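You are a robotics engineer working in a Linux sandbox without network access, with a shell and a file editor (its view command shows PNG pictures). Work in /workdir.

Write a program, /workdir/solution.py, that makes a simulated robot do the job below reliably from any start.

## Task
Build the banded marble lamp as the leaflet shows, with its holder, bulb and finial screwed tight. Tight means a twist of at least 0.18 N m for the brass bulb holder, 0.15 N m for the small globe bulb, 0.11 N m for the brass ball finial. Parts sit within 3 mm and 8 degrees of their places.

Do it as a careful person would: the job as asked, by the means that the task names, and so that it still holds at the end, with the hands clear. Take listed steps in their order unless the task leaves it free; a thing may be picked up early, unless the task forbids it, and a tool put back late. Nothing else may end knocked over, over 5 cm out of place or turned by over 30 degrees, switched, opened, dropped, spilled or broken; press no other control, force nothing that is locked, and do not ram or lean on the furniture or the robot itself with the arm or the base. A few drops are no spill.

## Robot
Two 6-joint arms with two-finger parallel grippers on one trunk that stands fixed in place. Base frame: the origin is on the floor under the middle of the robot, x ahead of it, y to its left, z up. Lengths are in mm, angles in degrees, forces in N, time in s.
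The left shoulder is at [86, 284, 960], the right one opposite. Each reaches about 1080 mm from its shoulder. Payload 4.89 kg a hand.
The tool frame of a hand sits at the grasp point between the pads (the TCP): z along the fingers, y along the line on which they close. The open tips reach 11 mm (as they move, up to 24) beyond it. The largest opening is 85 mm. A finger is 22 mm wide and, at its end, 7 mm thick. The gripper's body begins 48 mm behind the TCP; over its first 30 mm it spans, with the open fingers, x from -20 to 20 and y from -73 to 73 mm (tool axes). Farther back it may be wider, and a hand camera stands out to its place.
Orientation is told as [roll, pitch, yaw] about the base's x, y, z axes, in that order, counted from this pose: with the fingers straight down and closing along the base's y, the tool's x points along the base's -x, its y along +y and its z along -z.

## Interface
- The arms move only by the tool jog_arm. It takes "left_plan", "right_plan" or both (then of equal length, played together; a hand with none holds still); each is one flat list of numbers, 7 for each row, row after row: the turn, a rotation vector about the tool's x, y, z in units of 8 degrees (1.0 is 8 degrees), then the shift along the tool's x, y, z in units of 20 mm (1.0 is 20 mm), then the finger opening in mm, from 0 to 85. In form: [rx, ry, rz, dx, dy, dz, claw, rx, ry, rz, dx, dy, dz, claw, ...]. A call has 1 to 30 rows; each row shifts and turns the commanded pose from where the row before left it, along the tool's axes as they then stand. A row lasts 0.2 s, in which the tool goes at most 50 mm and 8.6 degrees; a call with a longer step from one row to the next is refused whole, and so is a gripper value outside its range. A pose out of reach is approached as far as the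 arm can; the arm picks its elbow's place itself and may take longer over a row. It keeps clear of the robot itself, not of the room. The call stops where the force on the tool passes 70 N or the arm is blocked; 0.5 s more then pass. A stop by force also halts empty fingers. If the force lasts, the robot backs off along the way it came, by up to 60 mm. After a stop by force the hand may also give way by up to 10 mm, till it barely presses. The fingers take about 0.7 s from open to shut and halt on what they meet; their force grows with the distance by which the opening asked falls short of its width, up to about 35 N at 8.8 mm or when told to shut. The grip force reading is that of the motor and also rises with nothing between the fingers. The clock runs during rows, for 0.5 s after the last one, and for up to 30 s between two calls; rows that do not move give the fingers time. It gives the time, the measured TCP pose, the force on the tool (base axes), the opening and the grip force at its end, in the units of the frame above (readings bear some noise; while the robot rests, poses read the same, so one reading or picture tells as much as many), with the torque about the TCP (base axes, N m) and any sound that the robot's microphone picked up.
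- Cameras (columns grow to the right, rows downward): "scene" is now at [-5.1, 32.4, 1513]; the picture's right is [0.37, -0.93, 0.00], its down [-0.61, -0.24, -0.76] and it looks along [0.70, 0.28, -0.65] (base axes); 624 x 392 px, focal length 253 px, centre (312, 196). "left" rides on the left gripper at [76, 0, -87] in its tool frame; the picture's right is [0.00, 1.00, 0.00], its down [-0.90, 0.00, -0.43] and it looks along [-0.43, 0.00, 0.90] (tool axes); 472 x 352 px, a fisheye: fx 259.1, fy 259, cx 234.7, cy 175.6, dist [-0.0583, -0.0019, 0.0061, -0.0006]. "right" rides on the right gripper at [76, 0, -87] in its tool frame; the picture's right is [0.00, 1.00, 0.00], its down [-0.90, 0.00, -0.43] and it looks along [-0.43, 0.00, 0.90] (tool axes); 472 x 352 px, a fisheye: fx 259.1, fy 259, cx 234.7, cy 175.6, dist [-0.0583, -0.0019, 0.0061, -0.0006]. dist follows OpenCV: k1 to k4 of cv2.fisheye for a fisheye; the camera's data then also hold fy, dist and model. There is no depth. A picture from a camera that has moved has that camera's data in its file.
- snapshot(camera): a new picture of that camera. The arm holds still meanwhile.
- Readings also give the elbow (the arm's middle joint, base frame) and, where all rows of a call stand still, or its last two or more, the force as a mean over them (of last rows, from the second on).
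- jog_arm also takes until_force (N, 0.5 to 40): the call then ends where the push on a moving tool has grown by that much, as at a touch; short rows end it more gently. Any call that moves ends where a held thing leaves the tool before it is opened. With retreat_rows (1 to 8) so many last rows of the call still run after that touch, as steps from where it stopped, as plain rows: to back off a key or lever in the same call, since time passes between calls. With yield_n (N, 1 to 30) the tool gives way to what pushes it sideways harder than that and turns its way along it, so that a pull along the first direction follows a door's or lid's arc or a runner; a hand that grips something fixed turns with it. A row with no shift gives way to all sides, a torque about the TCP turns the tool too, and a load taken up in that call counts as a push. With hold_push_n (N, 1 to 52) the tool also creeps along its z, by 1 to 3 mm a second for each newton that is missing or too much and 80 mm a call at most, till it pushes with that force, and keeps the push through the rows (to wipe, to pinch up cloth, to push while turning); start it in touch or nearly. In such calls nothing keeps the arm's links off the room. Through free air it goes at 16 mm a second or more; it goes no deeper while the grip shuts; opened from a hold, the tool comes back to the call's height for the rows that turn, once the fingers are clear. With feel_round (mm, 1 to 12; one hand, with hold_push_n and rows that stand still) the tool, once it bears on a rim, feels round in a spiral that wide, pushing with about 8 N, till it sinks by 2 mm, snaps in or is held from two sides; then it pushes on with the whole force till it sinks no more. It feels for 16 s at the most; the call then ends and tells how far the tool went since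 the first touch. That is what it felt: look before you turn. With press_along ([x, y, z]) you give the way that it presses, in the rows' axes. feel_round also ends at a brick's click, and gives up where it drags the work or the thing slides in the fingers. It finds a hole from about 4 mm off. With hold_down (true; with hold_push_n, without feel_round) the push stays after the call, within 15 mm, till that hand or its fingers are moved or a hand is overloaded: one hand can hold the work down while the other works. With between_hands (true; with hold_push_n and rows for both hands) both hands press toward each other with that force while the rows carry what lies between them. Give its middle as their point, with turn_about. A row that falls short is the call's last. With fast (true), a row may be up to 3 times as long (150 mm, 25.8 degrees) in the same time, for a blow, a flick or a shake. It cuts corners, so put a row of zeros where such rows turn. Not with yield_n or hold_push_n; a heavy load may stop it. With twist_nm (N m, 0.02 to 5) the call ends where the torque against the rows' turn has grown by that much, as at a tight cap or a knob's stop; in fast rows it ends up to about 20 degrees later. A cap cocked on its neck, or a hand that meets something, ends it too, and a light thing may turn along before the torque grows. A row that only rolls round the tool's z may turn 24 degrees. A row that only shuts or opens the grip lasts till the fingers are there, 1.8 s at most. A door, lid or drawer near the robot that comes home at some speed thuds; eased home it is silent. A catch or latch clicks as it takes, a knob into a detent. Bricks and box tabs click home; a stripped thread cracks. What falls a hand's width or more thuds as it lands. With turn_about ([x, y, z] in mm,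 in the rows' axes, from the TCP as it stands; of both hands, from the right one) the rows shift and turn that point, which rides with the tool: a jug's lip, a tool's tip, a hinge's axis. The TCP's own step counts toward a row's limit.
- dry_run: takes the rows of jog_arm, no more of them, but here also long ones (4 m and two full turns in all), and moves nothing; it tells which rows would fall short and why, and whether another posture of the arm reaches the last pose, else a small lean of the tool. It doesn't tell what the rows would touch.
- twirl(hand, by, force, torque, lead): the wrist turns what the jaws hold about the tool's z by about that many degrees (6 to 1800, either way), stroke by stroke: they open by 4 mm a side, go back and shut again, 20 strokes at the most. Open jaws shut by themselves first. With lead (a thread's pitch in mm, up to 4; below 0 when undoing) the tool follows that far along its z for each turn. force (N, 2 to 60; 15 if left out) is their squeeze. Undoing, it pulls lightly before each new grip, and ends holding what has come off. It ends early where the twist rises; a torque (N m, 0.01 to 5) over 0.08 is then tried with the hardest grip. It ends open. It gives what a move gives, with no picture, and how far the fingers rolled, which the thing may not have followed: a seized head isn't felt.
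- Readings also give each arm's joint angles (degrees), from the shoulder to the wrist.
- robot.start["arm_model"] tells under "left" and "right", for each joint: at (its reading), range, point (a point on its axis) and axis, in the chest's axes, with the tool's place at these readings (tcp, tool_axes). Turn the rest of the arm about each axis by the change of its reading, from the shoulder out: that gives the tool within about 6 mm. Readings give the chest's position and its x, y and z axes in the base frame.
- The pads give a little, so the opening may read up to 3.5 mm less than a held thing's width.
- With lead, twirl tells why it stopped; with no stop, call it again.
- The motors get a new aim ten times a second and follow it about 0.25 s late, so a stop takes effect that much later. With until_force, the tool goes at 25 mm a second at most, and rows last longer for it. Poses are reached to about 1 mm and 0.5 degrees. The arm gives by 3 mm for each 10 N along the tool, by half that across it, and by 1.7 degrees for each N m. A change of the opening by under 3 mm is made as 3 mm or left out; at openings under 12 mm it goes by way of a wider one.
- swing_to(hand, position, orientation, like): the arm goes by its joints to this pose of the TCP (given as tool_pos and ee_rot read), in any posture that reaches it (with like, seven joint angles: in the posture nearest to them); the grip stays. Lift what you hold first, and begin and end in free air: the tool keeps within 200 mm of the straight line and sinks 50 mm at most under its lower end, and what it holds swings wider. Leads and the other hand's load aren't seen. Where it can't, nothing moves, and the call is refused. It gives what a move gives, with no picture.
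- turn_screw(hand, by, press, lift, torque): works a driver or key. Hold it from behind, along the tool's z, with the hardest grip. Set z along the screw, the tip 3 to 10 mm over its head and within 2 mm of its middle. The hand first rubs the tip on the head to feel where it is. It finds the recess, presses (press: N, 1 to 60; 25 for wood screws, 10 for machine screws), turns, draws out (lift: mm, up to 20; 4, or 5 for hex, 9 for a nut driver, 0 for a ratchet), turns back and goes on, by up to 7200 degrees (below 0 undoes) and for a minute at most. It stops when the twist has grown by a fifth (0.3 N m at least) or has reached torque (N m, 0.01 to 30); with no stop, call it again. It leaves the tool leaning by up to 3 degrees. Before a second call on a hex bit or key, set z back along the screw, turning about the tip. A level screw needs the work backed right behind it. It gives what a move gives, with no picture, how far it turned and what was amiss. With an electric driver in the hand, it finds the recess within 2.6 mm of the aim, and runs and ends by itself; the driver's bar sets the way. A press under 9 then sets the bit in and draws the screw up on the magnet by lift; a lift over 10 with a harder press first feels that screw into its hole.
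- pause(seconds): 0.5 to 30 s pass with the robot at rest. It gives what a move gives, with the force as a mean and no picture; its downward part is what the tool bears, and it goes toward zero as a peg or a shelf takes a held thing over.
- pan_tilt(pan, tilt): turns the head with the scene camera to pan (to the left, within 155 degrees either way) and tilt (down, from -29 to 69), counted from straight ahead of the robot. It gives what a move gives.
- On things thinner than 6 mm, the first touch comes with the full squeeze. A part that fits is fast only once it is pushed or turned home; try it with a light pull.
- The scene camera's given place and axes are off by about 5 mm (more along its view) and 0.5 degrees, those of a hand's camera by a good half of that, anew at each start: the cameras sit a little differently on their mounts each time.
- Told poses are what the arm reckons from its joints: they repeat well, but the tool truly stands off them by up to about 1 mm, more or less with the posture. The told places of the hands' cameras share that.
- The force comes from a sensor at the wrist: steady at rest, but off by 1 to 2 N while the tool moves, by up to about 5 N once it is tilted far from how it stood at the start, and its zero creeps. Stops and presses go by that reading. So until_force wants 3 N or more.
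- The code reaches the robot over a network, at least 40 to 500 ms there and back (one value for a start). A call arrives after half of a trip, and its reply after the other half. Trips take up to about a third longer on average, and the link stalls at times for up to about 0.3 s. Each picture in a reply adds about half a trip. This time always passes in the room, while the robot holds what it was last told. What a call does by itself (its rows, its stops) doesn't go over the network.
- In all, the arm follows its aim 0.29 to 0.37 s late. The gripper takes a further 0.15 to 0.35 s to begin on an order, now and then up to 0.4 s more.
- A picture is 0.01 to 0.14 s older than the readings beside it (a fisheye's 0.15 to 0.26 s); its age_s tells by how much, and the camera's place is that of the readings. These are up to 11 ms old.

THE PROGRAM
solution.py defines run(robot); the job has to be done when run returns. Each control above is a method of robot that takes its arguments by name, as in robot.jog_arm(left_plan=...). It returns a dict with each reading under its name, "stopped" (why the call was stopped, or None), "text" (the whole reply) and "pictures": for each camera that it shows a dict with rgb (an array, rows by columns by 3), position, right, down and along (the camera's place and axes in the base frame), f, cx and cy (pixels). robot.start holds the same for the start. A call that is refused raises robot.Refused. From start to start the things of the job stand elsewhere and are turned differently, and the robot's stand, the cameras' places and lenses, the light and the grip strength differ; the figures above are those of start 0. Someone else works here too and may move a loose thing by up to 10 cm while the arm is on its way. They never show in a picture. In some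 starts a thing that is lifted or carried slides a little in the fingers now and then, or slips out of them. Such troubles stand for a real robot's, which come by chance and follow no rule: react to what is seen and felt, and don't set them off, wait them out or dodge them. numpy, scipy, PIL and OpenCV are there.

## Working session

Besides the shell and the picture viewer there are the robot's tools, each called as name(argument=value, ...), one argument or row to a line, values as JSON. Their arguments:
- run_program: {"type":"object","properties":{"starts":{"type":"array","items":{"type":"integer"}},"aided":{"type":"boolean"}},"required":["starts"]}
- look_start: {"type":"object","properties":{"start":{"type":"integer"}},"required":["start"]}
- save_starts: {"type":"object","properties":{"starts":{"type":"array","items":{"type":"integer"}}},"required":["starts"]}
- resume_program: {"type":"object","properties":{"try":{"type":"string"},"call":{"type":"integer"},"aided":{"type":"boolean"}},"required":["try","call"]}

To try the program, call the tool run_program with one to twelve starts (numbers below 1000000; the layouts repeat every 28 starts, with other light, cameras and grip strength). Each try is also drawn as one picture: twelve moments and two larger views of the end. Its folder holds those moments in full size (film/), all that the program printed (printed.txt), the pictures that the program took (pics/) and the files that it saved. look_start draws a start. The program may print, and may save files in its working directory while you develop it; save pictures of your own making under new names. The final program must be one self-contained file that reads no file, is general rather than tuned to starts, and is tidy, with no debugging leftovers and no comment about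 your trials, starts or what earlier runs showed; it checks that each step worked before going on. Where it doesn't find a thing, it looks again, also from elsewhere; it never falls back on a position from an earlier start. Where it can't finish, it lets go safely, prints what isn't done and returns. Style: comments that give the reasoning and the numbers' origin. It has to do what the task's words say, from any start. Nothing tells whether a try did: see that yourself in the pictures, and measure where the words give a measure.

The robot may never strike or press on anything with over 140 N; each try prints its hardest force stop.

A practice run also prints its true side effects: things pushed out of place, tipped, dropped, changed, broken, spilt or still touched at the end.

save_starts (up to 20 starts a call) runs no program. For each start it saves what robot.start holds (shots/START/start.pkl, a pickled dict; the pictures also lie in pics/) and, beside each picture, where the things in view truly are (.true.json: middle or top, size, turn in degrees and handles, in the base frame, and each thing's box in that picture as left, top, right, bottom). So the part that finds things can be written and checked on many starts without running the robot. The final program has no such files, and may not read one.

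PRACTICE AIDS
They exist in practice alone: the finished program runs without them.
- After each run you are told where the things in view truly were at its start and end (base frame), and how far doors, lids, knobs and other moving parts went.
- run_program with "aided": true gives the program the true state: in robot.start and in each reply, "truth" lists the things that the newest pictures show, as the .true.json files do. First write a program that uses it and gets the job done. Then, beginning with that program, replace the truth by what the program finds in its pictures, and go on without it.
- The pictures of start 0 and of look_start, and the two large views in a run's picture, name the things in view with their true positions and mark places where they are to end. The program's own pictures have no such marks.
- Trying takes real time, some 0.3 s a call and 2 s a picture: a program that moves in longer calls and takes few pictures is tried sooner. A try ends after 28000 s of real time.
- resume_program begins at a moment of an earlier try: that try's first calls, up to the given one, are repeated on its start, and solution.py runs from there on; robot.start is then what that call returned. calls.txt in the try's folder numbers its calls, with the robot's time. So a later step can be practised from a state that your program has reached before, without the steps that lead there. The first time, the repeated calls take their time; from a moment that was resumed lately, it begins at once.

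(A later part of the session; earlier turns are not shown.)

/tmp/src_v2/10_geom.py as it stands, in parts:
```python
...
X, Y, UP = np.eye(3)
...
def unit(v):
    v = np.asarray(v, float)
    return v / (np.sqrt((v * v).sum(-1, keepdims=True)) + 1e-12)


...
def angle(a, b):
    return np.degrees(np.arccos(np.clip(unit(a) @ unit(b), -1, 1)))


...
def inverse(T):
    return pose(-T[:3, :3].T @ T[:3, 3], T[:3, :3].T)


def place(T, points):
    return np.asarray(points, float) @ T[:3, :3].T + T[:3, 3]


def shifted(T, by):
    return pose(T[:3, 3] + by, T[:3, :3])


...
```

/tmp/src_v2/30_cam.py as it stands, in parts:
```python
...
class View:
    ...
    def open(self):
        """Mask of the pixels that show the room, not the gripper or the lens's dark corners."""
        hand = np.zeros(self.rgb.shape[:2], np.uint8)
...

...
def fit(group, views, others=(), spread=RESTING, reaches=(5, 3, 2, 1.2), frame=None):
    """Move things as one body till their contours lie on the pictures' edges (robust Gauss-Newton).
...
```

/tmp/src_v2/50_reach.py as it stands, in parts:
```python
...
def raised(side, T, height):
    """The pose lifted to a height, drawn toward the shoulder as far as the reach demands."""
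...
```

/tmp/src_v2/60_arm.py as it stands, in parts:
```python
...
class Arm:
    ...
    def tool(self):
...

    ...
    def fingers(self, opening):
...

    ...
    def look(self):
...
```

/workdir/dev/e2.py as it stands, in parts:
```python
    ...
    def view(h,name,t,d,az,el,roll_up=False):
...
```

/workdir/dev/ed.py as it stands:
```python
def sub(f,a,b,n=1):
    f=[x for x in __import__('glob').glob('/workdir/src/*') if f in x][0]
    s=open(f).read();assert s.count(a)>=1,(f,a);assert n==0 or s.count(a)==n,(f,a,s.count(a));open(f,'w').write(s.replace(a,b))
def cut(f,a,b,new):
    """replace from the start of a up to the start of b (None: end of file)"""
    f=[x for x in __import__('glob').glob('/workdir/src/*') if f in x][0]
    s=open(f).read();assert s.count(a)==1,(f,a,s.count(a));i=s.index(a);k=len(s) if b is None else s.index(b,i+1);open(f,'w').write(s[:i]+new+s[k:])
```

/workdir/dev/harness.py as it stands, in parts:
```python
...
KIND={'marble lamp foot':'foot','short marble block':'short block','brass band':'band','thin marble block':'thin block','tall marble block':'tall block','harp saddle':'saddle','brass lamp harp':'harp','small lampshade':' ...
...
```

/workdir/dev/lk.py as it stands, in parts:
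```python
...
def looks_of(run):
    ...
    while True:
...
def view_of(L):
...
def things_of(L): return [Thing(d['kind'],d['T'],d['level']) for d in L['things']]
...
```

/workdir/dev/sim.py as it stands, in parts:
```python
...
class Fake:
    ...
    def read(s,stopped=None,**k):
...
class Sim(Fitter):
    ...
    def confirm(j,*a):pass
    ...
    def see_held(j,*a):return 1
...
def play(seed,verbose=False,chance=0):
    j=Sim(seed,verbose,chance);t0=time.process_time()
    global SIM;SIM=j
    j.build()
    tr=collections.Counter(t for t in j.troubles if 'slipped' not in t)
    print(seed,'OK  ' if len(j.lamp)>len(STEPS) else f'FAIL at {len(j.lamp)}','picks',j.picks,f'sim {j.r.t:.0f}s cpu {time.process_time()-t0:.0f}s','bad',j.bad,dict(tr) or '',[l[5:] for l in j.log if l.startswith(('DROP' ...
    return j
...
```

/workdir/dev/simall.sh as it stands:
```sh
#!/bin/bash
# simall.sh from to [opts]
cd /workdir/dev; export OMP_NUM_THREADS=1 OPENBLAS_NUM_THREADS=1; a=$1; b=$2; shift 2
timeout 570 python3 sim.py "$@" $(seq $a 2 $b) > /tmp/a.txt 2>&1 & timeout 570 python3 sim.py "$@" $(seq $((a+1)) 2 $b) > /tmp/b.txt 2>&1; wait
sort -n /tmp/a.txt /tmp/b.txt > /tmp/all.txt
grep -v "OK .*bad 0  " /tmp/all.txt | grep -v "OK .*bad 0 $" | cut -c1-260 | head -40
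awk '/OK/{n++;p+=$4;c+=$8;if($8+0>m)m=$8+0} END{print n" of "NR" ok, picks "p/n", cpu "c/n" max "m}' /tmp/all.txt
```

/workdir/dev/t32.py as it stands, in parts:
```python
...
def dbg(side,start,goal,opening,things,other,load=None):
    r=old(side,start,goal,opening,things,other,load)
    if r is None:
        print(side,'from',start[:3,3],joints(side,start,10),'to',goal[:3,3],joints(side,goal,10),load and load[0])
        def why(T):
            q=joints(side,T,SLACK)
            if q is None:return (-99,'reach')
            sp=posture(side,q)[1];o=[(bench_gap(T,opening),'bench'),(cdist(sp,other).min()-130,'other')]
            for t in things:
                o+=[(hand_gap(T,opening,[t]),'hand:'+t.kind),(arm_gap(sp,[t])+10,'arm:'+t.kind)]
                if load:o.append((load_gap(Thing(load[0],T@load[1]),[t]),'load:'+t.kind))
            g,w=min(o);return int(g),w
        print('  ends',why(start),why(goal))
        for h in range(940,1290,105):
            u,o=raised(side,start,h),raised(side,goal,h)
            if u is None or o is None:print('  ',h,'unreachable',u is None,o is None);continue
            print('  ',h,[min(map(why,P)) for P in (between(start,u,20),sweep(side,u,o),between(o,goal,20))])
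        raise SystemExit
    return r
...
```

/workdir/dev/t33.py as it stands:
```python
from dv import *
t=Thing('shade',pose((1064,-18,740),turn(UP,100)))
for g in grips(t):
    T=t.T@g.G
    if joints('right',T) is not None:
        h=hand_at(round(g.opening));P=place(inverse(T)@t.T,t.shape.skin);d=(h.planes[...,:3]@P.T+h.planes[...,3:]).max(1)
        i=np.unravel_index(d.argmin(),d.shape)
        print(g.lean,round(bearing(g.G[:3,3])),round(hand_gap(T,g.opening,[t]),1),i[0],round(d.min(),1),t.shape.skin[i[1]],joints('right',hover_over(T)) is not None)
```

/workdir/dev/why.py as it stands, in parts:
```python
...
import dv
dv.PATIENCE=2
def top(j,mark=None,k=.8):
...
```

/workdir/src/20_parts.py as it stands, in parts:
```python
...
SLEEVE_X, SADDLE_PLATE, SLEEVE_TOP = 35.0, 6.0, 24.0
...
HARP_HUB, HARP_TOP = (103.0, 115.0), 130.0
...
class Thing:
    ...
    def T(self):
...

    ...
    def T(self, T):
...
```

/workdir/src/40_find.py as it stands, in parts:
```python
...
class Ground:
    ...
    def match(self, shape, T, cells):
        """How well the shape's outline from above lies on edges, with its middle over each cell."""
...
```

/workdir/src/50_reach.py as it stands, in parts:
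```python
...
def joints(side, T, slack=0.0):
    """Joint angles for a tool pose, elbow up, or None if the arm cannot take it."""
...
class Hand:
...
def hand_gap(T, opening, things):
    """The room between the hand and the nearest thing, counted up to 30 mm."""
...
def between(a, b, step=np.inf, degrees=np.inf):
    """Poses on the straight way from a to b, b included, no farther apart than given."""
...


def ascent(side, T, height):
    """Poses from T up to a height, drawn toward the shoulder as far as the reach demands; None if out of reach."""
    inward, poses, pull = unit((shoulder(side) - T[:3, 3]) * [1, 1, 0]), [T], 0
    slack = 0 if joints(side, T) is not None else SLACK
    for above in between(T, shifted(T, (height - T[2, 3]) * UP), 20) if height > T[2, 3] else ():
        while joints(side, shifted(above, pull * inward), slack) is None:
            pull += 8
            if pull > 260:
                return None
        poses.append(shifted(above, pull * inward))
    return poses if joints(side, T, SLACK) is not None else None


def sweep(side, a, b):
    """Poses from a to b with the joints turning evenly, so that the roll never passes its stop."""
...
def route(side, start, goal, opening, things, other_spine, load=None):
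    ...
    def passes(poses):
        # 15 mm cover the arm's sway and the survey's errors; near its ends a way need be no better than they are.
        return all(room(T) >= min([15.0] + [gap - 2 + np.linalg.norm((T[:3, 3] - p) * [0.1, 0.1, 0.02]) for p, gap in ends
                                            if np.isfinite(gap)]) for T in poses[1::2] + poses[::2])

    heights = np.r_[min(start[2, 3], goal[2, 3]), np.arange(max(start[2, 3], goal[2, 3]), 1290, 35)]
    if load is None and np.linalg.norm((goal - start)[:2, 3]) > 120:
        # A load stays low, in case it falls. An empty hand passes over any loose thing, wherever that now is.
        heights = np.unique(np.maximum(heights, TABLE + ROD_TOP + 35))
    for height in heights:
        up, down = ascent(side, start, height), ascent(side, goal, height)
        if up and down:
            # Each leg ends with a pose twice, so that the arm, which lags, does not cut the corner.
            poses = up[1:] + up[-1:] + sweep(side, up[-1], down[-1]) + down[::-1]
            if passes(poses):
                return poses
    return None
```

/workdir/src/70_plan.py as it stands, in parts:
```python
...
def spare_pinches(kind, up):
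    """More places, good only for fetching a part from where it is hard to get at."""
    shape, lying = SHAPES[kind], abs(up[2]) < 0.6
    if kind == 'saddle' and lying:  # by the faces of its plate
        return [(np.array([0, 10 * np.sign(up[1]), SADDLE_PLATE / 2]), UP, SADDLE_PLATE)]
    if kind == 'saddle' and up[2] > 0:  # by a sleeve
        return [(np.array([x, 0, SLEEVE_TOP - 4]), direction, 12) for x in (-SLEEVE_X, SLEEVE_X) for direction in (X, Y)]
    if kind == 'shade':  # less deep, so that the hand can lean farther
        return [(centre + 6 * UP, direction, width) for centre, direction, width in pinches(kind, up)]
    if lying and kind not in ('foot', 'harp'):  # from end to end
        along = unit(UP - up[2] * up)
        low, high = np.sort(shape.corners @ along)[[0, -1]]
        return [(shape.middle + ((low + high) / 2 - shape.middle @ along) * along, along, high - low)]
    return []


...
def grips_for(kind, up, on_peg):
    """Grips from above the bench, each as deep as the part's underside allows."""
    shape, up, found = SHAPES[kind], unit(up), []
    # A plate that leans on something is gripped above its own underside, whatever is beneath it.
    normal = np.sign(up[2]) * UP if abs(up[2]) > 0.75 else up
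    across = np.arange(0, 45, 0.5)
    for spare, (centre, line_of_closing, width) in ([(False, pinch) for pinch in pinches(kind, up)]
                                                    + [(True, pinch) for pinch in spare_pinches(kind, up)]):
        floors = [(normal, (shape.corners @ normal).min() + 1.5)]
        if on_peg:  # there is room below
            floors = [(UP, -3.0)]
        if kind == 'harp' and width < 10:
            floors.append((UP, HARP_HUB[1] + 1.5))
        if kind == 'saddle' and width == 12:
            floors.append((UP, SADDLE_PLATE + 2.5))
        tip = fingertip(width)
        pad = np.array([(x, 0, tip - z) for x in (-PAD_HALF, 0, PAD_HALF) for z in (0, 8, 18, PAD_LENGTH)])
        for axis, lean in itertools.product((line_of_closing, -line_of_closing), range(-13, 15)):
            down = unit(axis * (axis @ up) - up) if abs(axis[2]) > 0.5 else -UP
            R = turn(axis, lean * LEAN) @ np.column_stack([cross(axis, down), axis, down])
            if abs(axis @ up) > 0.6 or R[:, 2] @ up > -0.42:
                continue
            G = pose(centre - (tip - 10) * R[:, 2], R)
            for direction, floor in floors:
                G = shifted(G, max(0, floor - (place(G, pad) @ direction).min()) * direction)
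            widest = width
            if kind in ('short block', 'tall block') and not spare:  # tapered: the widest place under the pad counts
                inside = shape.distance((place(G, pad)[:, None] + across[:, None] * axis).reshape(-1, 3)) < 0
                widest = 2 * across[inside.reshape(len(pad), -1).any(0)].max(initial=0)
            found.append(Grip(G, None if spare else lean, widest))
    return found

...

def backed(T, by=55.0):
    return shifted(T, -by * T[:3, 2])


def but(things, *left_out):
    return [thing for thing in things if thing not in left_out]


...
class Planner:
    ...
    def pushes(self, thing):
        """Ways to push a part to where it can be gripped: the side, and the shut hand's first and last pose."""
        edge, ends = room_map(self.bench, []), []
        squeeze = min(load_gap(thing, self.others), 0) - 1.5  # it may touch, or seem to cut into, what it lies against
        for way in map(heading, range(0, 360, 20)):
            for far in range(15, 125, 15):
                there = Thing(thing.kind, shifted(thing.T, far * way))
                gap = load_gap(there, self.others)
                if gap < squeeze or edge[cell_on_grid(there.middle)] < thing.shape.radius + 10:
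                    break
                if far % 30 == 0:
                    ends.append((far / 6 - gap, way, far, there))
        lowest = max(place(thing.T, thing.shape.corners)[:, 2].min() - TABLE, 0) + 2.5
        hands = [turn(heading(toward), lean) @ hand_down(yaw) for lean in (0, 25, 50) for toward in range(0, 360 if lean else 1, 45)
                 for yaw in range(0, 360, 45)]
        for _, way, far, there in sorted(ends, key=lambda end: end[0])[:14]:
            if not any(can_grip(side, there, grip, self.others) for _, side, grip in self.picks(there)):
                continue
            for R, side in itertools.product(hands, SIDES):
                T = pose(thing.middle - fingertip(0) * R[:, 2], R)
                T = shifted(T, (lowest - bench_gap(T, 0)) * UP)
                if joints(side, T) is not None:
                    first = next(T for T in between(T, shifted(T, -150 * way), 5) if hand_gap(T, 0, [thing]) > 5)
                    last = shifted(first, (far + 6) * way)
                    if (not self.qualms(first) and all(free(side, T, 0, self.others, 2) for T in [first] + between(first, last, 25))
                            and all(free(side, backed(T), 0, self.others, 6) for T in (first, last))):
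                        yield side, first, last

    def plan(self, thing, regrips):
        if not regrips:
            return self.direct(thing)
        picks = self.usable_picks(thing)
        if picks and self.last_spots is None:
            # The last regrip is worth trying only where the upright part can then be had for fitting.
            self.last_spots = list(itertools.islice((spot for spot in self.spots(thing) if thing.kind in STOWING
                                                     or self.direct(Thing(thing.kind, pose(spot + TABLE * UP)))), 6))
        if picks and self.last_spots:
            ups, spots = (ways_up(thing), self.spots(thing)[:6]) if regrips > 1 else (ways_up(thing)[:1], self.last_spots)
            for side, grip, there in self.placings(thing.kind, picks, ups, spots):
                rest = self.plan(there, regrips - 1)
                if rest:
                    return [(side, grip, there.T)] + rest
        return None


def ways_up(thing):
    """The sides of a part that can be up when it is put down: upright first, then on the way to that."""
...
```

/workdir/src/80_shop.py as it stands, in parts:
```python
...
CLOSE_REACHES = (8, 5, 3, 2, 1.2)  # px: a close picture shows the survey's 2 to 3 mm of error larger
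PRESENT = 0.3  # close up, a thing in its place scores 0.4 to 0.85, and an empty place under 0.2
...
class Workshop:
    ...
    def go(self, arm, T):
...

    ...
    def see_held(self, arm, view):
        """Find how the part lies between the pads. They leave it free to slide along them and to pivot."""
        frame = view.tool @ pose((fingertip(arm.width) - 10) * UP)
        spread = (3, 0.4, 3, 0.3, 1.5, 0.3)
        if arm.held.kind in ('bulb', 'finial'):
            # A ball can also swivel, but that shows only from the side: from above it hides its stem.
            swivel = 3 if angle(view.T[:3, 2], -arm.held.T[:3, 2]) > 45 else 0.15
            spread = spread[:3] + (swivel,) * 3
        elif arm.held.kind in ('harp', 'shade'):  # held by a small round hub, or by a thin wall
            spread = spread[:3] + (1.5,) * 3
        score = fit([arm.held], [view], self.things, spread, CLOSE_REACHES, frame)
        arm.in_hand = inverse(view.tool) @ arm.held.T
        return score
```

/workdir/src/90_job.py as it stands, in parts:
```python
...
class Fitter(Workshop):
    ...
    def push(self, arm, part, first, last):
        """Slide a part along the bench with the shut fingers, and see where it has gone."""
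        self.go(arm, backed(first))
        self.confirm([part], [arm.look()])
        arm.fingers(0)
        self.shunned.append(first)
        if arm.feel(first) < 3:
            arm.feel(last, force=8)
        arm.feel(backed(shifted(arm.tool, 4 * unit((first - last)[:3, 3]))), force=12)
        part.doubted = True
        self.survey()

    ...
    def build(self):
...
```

```bash
cd /workdir/dev; export OMP_NUM_THREADS=1 OPENBLAS_NUM_THREADS=1; python3 - <<'E'
from ed import *
sub('70','''                if joints(side, T) is not None:
                    first = next(T for T in between(T, shifted(T, -150 * way), 5) if hand_gap(T, 0, [thing]) > 5)
                    last =''','''                behind = between(T, shifted(T, -110 * way), 5) if joints(side, T) is not None else ()
                for first in itertools.islice((T for T in behind if hand_gap(T, 0, [thing]) > 5), 1):
                    last =''')
s=open('sim.py').read()
s=s.replace("    j.build()\n","    try:j.build()\n    except Exception:print(seed,'CRASH',traceback.format_exc()[-250:].replace('\\n','|'))\n")
open('sim.py','w').write(s)
E
sed -i 's/^MOST//' sim.py; (python3 sim.py -v -d 0.002 31 | grep -A8 "DROP saddle" | head -12;  python3 t32.py -d 0.002 42 ) 2>&1 | cut -c1-200
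```

```text
19.3 DROP saddle [834. 244.] [0 1 0]
19.3 TROUBLE the saddle has slipped out; looking again
19.7 survey 13
21.2 pick saddle left None [834. 244. 751.]
21.3   put [871. 425. 781.] [-100.    0.    0.]
22.8 pick saddle left -7 [860. 430. 781.]
23.0   put [848. 239. 781.] [-100.    0.    0.]
25.3 pick saddle left -7 [840. 230. 781.]
25.3   put [865. 411. 781.] [-100.    0.    0.]
left from [ 500.  500. 1100.] [-28.  -9. 104.  96.  90. -28.] to [642. 163. 817.] [  2.  31. 106. 138.  65.   2.] None
  ends (30, 'hand:band') (0, 'hand:shade')
42 CRASH g>", line 1898, in push|  File "<string>", line 1656, in go|  File "<string>", line 1643, in travel|  File "/workdir/dev/t32.py", line 18, in dbg|    u,o=raised(side,start,h),raised(side,goal
42 FAIL at 13 picks 19 sim 1085s cpu 60s bad 0  ['moved band [751. 571. 743.]', 'moved thin block [729. 247. 746.]', 'finial [678. 143.] [0 1 0]', 'finial left [678. 143. 752.] [62. 23.  0.] [ -0. -42
```

```bash
cd /workdir/dev; export OMP_NUM_THREADS=1 OPENBLAS_NUM_THREADS=1; python3 - <<'E'
from ed import *
cut('70','        floors = [(normal','        tip = fingertip','''        # The pads stay above the bench, and above whatever of the part would be in their way when it stands.
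        floors = [(normal, (shape.corners @ normal).min() + 1.5), (UP, 1.5)]
        if on_peg:  # there is room below
            floors = [(UP, -3.0)] * 2
        elif kind == 'harp' and width < 10:
            floors[1] = UP, HARP_HUB[1] + 1.5
        elif kind == 'saddle' and width == 12:
            floors[1] = UP, SADDLE_PLATE + 2.5
''')
sub('70',"for direction, floor in floors:","for direction, floor in floors[:2 if R[2, 2] < -0.42 else 1]:")
sub('90','''        self.go(arm, backed(first))
        self.confirm([part], [arm.look()])
        arm.fingers(0)
''','''        arm.opening = 0
        self.go(arm, backed(first))
        self.confirm([part], [arm.look()])
''')
s=open('t32.py').read()
s=s.replace("u,o=raised(side,start,h),raised(side,goal,h)","u,o=ascent(side,start,h),ascent(side,goal,h)").replace("(between(start,u,20),sweep(side,u,o),between(o,goal,20))","(u,sweep(side,u[-1],o[-1]),o)")
open('t32.py','w').write(s)
E
python3 t33.py | head -20; ./simall.sh 28 55 -d 0.002
```

```text
-5 30 -7.2 8 -7.2 [ 37.5   64.95 108.  ] True
-4 29 -2.5 8 0.1 [ 46.17  59.1  108.  ] True
-5 50 -4.8 8 -4.8 [  7.84  74.59 108.  ] True
-4 49 -2.1 8 -1.1 [ 18.14  72.77 108.  ] True
4 49 -2.1 3 -1.1 [ 18.14  72.77 108.  ] True
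5 50 -4.8 3 -4.8 [  7.84  74.59 108.  ] True
-5 70 -7.2 8 -7.2 [-13.02  73.86 108.  ] True
-4 69 -1.8 8 0.1 [ -2.62  74.95 108.  ] True
4 69 -1.8 3 0.1 [ -2.62  74.95 108.  ] True
5 70 -7.2 3 -7.2 [-13.02  73.86 108.  ] True
4 151 -2.5 8 -1.0 [-41.94  62.18 108.  ] True
-5 150 -4.8 3 -4.8 [-32.88  67.41 108.  ] True
-4 151 -2.5 3 -1.0 [-41.94  62.18 108.  ] True
-5 170 -7.3 3 -7.3 [-57.45  48.21 108.  ] True
-4 171 -2.5 3 0.1 [-63.6   39.74 108.  ] True
None 30 -3.3 8 -3.3 [ 37.5   64.95 108.  ] True
None 29 -0.5 8 0.9 [ 46.17  59.1  108.  ] True
None 50 -3.3 8 -3.3 [ 18.14  72.77 108.  ] True
None 49 -0.5 8 3.5 [ 28.1   69.54 108.  ] True
None 49 -0.5 3 3.5 [ 28.1   69.54 108.  ] True
29 FAIL at 12 picks 21 sim 1600s cpu 55s bad 0 {'no grip on the shade is free': 8} ['moved saddle [815. 245. 781.]', 'shade [1092.  -42.] [1 0 0]', 'short block [957. 305.] [1 0 0]']
38 FAIL at 12 picks 15 sim 1348s cpu 56s bad 0 {'no grip on the shade is free': 8} ['moved shade [1064.  -18.  794.]', 'moved thin block [719. 425. 746.]']
42 FAIL at 13 picks 25 sim 1460s cpu 76s bad 0 {'the left arm finds no free way': 7} ['moved band [751. 571. 743.]', 'moved thin block [729. 247. 746.]', 'finial [678. 143.] [0 1 0]', 'finial left [678. 143. 752.] [62. 23.  0.] [ -0. -42. -91.]']
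22 of 25 ok, picks 21.7273, cpu 32.9545 max 67
```

```bash
cd /workdir/dev; export OMP_NUM_THREADS=1 OPENBLAS_NUM_THREADS=1; python3 - <<'E'
from ed import *
sub('70',"centre + 6 * UP, direction","centre + 9 * UP, direction")
E
awk '{printf "%s:%s/%s ", $1, $4, $8}' /tmp/all.txt; echo; python3 t32.py -d 0.002 42 38 2>&1 | cut -c1-250
```

```text
28:18/31s 29:12/1600s 30:20/32s 31:22/26s 32:18/37s 33:24/29s 34:24/67s 35:21/33s 36:22/31s 37:20/27s 38:12/1348s 39:21/23s 40:25/31s 41:26/55s 42:13/1460s 43:19/24s 44:22/30s 45:22/34s 46:20/23s 47:20/17s 48:25/38s 49:20/38s 50:22/24s 51:28/45s 53:19/30s 
left from [ 500.  500. 1100.] [-28.  -9. 104.  96.  90. -28.] to [642. 163. 817.] [  2.  31. 106. 138.  65.   2.] None
  ends (30, 'hand:band') (6, 'hand:shade')
   940 [(30, 'hand:band'), (5, 'hand:shade'), (4, 'hand:shade')]
   1045 [(30, 'hand:band'), (17, 'hand:shade'), (4, 'hand:shade')]
   1150 [(30, 'hand:band'), (30, 'hand:band'), (4, 'hand:shade')]
   1255 [(30, 'hand:band'), (30, 'hand:band'), (4, 'hand:shade')]
38 OK   picks 18 sim 1109s cpu 51s bad 0  ['moved shade [1064.  -18.  794.]', 'moved finial [646. 147. 752.]']
```

```bash
cd /workdir/dev; export OMP_NUM_THREADS=1 OPENBLAS_NUM_THREADS=1; python3 - <<'E'
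from ed import *
cut('50','    for height in heights:\n        up, down','    return None\n\n\n# ====' if False else '    return None','''    # Under an overhang the hand first has to draw back along its fingers.
    for out, into, height in itertools.product((0, 100), (0, 100), heights):
        up, down = ascent(side, backed(start, out), height), ascent(side, backed(goal, into), height)
        if up and down:
            # Each leg ends with a pose twice, so that the arm, which lags, does not cut the corner.
            poses = (between(start, up[0], 20) if out else []) + up[not out:] + up[-1:] + sweep(side, up[-1], down[-1]) + down[::-1]
            poses += down[:1] + between(down[0], goal, 20) if into else []
            if passes(poses):
                return poses
''')
sub('70','''def backed(T, by=55.0):
    return shifted(T, -by * T[:3, 2])


''','')
sub('50','def ascent(','''def backed(T, by=55.0):
    return shifted(T, -by * T[:3, 2])


def ascent(''')
E
(timeout 100 python3 sim.py -d 0.002 42 | cut -c1-250 ) & timeout 150 python3 -u sim.py -v -d 0.002 52 | tail -22; wait
```

```text
42 OK   picks 22 sim 1325s cpu 60s bad 0  ['moved band [751. 571. 743.]', 'moved thin block [729. 247. 746.]', 'finial [678. 143.] [0 1 0]', 'finial left [678. 143. 752.] [62. 23.  0.] [ -0. -42. -91.]']
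34.0   mate thin block 64
34.2 pick band left 3 [788. 541. 761.]
34.4   mate band 76
34.5 pick thin block left 3 [884. 580. 746.]
34.7   mate thin block 82
34.8 pick band left 3 [787. 466. 761.]
35.0   mate band 94
35.1 DROP band [679. -81.] [0 0 1]
35.1 TROUBLE the band has slipped out; looking again
35.7 survey 13
55.2 TROUBLE no grip on the band is free; looking again
55.6 survey 13
75.9 TROUBLE no grip on the band is free; looking again
76.3 survey 13
93.4 TROUBLE no grip on the band is free; looking again
93.8 survey 13
109.7 TROUBLE no grip on the band is free; looking again
110.0 survey 13
125.2 TROUBLE no grip on the band is free; looking again
125.6 survey 13
141.0 TROUBLE no grip on the band is free; looking again
141.3 survey 13
```

```bash
cd /workdir/dev; export OMP_NUM_THREADS=1 OPENBLAS_NUM_THREADS=1; sed -i 's/dv.PATIENCE=2/dv.PATIENCE=4/' why.py; timeout 300 python3 why.py -d 0.002 52 2>&1 | cut -c1-400
```

```text
52 FAIL at 6 picks 13 sim 895s cpu 60s bad 0 {'no grip on the band is free': 3} ['finial [680. 172.] [0 1 0]', 'finial [643. 200.] [1 0 0]', 'band [679. -81.] [0 0 1]']
    band [679. -81. 743.] up [  0.   0. 100.] lifts True {'l hand:foot': 14, 'r hand:foot': 24, 'l hand:harp': 7, 'r hand:harp': 7, 'r arm:foot': 1, 'r bench': 8, 'l bench': 6, 'l arm:foot': 1}
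```

View /tmp/m.png

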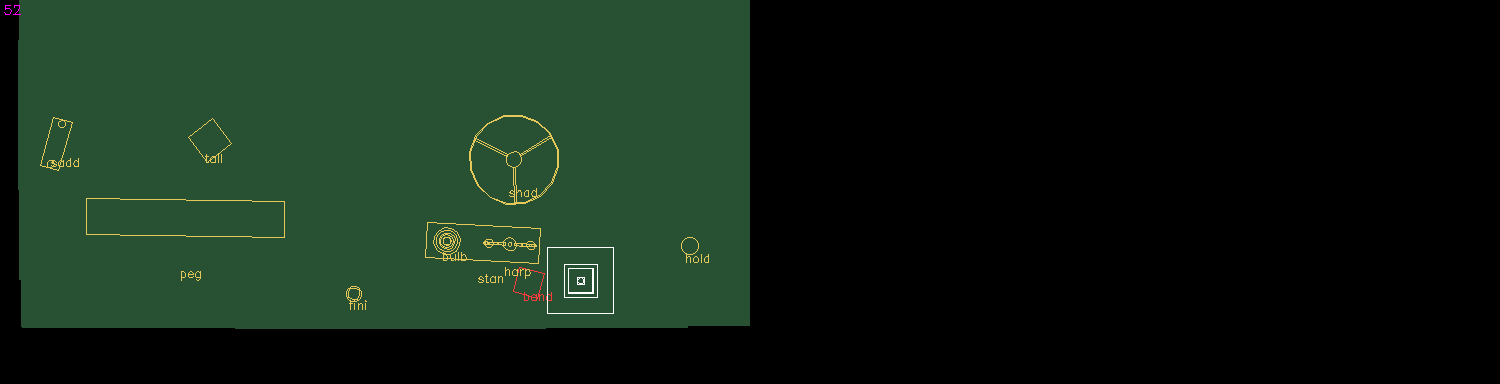

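```bash
cd /workdir/dev; cat > t34.py <<'E'
"""see_held on logged looks: error vs truth"""
from lk import *
import re
def cases(runs):
    for run in runs:
        LL={L['n']:L for L in looks_of(run)};prev=None
        for l in open(f'/workdir/runs/{run}/log.txt'):
            if 'held moved' in l:
                n=int(re.match(r'\[(\d+)',l).group(1))
                if n in LL: yield run,n,LL[n]
class A:pass
def run_case(L):
    v=view_of(L);TH=things_of(L);w=Workshop.__new__(Workshop);w.things=TH;a=A();e,o,i,H=L['arms'][L['side']]
    a.held=TH[i];a.in_hand=H;a.width=L['opening'];a.held.T=v.tool@H;before=a.held.middle
    s=w.see_held(a,v);c=[t for t in L['truth'] if KIND.get(t['name'])==a.held.kind]
    if not c:return None
    t=min(c,key=lambda t:np.linalg.norm(a.held.middle-t['centre']))
    return a.held.kind,s,before-t['centre'],a.held.middle-t['centre'],angle(a.held.T[:3,2],UP),t['tilt'],v,TH,a
if __name__=='__main__':
    np.set_printoptions(precision=1);D=collections.defaultdict(list);t0=time.time()
    for run,n,L in cases([p.split('/')[-1] for a in sys.argv[1:] for p in sorted(glob.glob(f'/workdir/runs/{a}*'))]):
        if run=='020_start37' and n>143 or run=='020_start30' and n in(250,274):continue
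        r=run_case(L)
        if r:
            k,s,e0,e,ti,tt=r[:6];D[k].append([np.linalg.norm(e[:2]),e[2],s or 0,ti-tt])
            if np.abs(e).max()>2.5 or np.abs(e0).max()>5 or (s or 0)<.4:print(run[-2:],n,k,round(s or 0,2),e0,'->',e,f'tilt {ti:.0f}/{tt}')
    for k,a in D.items():a=np.array(a);print(f'{k:12} n {len(a)} lateral {np.median(a[:,0]):.1f} max {a[:,0].max():.1f} z {np.median(a[:,1]):.1f} sd {a[:,1].std():.1f} sup {np.median(a[:,2]):.2f} min {a[:,2].min():.2f} tilt sd {a[:,3].std():.1f}')
    print(time.time()-t0)
E
python3 t34.py 020
```

```text
30 234 tall block 0.2 [-1.2  5.  14.2] -> [-1.3  4.3 16.3] tilt 0/2
30 245 tall block 0.49 [-1.3  6.1  9.1] -> [-1.   5.4 15.5] tilt 6/0
30 271 tall block 0.31 [-0.6  5.2  6.3] -> [-0.1  6.7  7.2] tilt 5/1
31 54 foot 0.9 [ 0.1  0.  -0.9] -> [ 0.2  0.  -2.5] tilt 0/0
32 39 bulb 0.53 [-2.5 -3.4 -4.5] -> [-2.1 -3.5 -1.8] tilt 0/11
33 222 saddle 0.73 [-0.8 -1.4 -2.4] -> [-0.8 -1.5 -2.7] tilt 0/0
34 192 band 0.74 [-0.4 -1.3  0.8] -> [-0.4 -1.1  2.5] tilt 1/0
35 90 holder 0.68 [ 0.7 -0.1  0.2] -> [ 1.6 -0.6  2.7] tilt 90/90
36 240 holder 0.72 [-1.7  0.7  0.2] -> [-2.5  0.2  2.3] tilt 2/0
37 73 foot 0.37 [ 0.2 -1.1 46.1] -> [ 0.2  2.3 44.7] tilt 3/0
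37 130 short block 0.59 [ 0.6 -0.3  6.2] -> [0.6 1.1 7.9] tilt 1/1
37 137 short block 0 [0.8 1.2 8.1] -> [0.9 1.  9.5] tilt 1/1
37 140 short block 0.51 [ 0.6  1.4 10.5] -> [ 0.5  1.4 11.3] tilt 0/0
37 143 short block 0.69 [-0.   1.4 10.9] -> [-0.2  1.1 12.9] tilt 0/0
holder       n 22 lateral 0.8 max 2.5 z -0.0 sd 1.0 sup 0.78 min 0.68 tilt sd 0.8
bulb         n 20 lateral 0.9 max 4.1 z -0.1 sd 0.6 sup 0.76 min 0.53 tilt sd 2.6
foot         n 11 lateral 0.7 max 2.3 z -1.5 sd 13.3 sup 0.85 min 0.37 tilt sd 0.8
short block  n 14 lateral 1.0 max 1.5 z -0.2 sd 5.0 sup 0.76 min 0.00 tilt sd 0.5
band         n 30 lateral 0.6 max 1.5 z 0.3 sd 1.1 sup 0.70 min 0.62 tilt sd 0.7
thin block   n 19 lateral 0.7 max 1.2 z 0.0 sd 0.5 sup 0.66 min 0.62 tilt sd 0.7
tall block   n 10 lateral 1.0 max 6.7 z -0.3 sd 6.6 sup 0.77 min 0.20 tilt sd 2.1
saddle       n 14 lateral 0.8 max 2.0 z -1.4 sd 0.5 sup 0.78 min 0.73 tilt sd 0.5
finial       n 7 lateral 0.7 max 1.4 z -0.3 sd 0.8 sup 0.74 min 0.58 tilt sd 0.8
harp         n 24 lateral 1.4 max 2.4 z -0.4 sd 0.5 sup 0.73 min 0.67 tilt sd 0.6
shade        n 1 lateral 1.2 max 1.2 z -0.5 sd 0.0 sup 0.79 min 0.79 tilt sd 0.0
9.65622329711914
```

```bash
cd /workdir/dev; python3 - <<'E'
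from ed import *
cut('80','        score = fit([arm.held], [view]',None,'''        # A part that slides goes down, mostly along the camera's line of sight, where a fit alone would not follow it.
        part, others, down = arm.held, but(self.things, arm.held), unit(view.tool[2, 1] * view.tool[:3, 1] - UP)
        most = place(part.T, part.shape.corners)[:, 2].max() - frame[2, 3] + 14
        trials = [Thing(part.kind, shifted(part.T, slide * down)) for slide in np.arange(0, max(most, 1), 4)]
        for trial in trials:
            trial.score = (fit([trial], [view], others, spread, CLOSE_REACHES, frame) or 0) - 0.04 * (trial is not trials[0])
        best = max(trials, key=lambda trial: trial.score)
        if best.score > PRESENT:
            part.T, arm.in_hand = best.T, inverse(view.tool) @ best.T
        return best.score

''')
E
python3 t34.py 020
```

```text
30 234 tall block 0.26 [-1.2  5.  14.2] -> [-1.2  5.  14.2] tilt 0/2
30 245 tall block 0.49 [-1.3  6.1  9.1] -> [-1.   5.4 15.5] tilt 6/0
30 271 tall block 0.32 [-0.6  5.2  6.3] -> [-0.1  8.2 -1.2] tilt 5/1
31 54 foot 0.9 [ 0.1  0.  -0.9] -> [ 0.2  0.  -2.5] tilt 0/0
32 39 bulb 0.53 [-2.5 -3.4 -4.5] -> [-2.1 -3.5 -1.8] tilt 0/11
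33 222 saddle 0.73 [-0.8 -1.4 -2.4] -> [-0.8 -1.5 -2.7] tilt 0/0
34 192 band 0.74 [-0.4 -1.3  0.8] -> [-0.4 -1.1  2.5] tilt 1/0
35 90 holder 0.68 [ 0.7 -0.1  0.2] -> [ 1.6 -0.6  2.7] tilt 90/90
36 240 holder 0.72 [-1.7  0.7  0.2] -> [-2.5  0.2  2.3] tilt 2/0
37 73 foot 0.89 [ 0.2 -1.1 46.1] -> [ 0.8 -0.7 -1.6] tilt 1/0
37 130 short block 0.8 [ 0.6 -0.3  6.2] -> [ 0.6 -0.7 -0.9] tilt 1/1
37 137 short block 0 [0.8 1.2 8.1] -> [0.8 1.2 8.1] tilt 1/1
37 140 short block 0.55 [ 0.6  1.4 10.5] -> [ 0.5 -0.3 -0.4] tilt 0/0
37 143 short block 0.79 [-0.   1.4 10.9] -> [-0.1 -0.3 -1.2] tilt 0/0
holder       n 22 lateral 0.9 max 2.5 z -0.0 sd 1.0 sup 0.78 min 0.68 tilt sd 0.8
bulb         n 20 lateral 0.9 max 4.1 z -0.1 sd 0.6 sup 0.76 min 0.53 tilt sd 2.6
foot         n 11 lateral 0.7 max 1.6 z -1.6 sd 0.6 sup 0.85 min 0.81 tilt sd 0.4
short block  n 14 lateral 0.7 max 1.4 z -0.5 sd 2.3 sup 0.79 min 0.00 tilt sd 0.4
band         n 30 lateral 0.6 max 1.5 z 0.3 sd 1.1 sup 0.70 min 0.62 tilt sd 0.7
thin block   n 19 lateral 0.7 max 1.2 z 0.0 sd 0.5 sup 0.66 min 0.62 tilt sd 0.7
tall block   n 10 lateral 1.0 max 8.2 z -0.6 sd 6.2 sup 0.77 min 0.26 tilt sd 2.1
saddle       n 14 lateral 0.8 max 2.0 z -1.4 sd 0.5 sup 0.78 min 0.73 tilt sd 0.5
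finial       n 7 lateral 0.7 max 1.4 z -0.3 sd 0.8 sup 0.74 min 0.58 tilt sd 0.8
harp         n 24 lateral 1.4 max 2.4 z -0.4 sd 0.5 sup 0.73 min 0.67 tilt sd 0.6
shade        n 1 lateral 1.2 max 1.2 z -0.5 sd 0.0 sup 0.79 min 0.79 tilt sd 0.0
29.82497477531433
```

```bash
cd /workdir; wc -l src/*; ls runs | tail -20
```

```text
   236 src/10_geom.py
    73 src/20_parts.py
   309 src/30_cam.py
   271 src/40_find.py
   238 src/50_reach.py
   111 src/60_arm.py
   340 src/70_plan.py
   187 src/80_shop.py
   422 src/90_job.py
  2187 total
012_start0
013_start0
014_start0
015_start0
016_start0
017_start0
018_start0
019_start0
020_start28
020_start29
020_start30
020_start31
020_start32
020_start33
020_start34
020_start35
020_start36
020_start37
020_start38
020_start39
```

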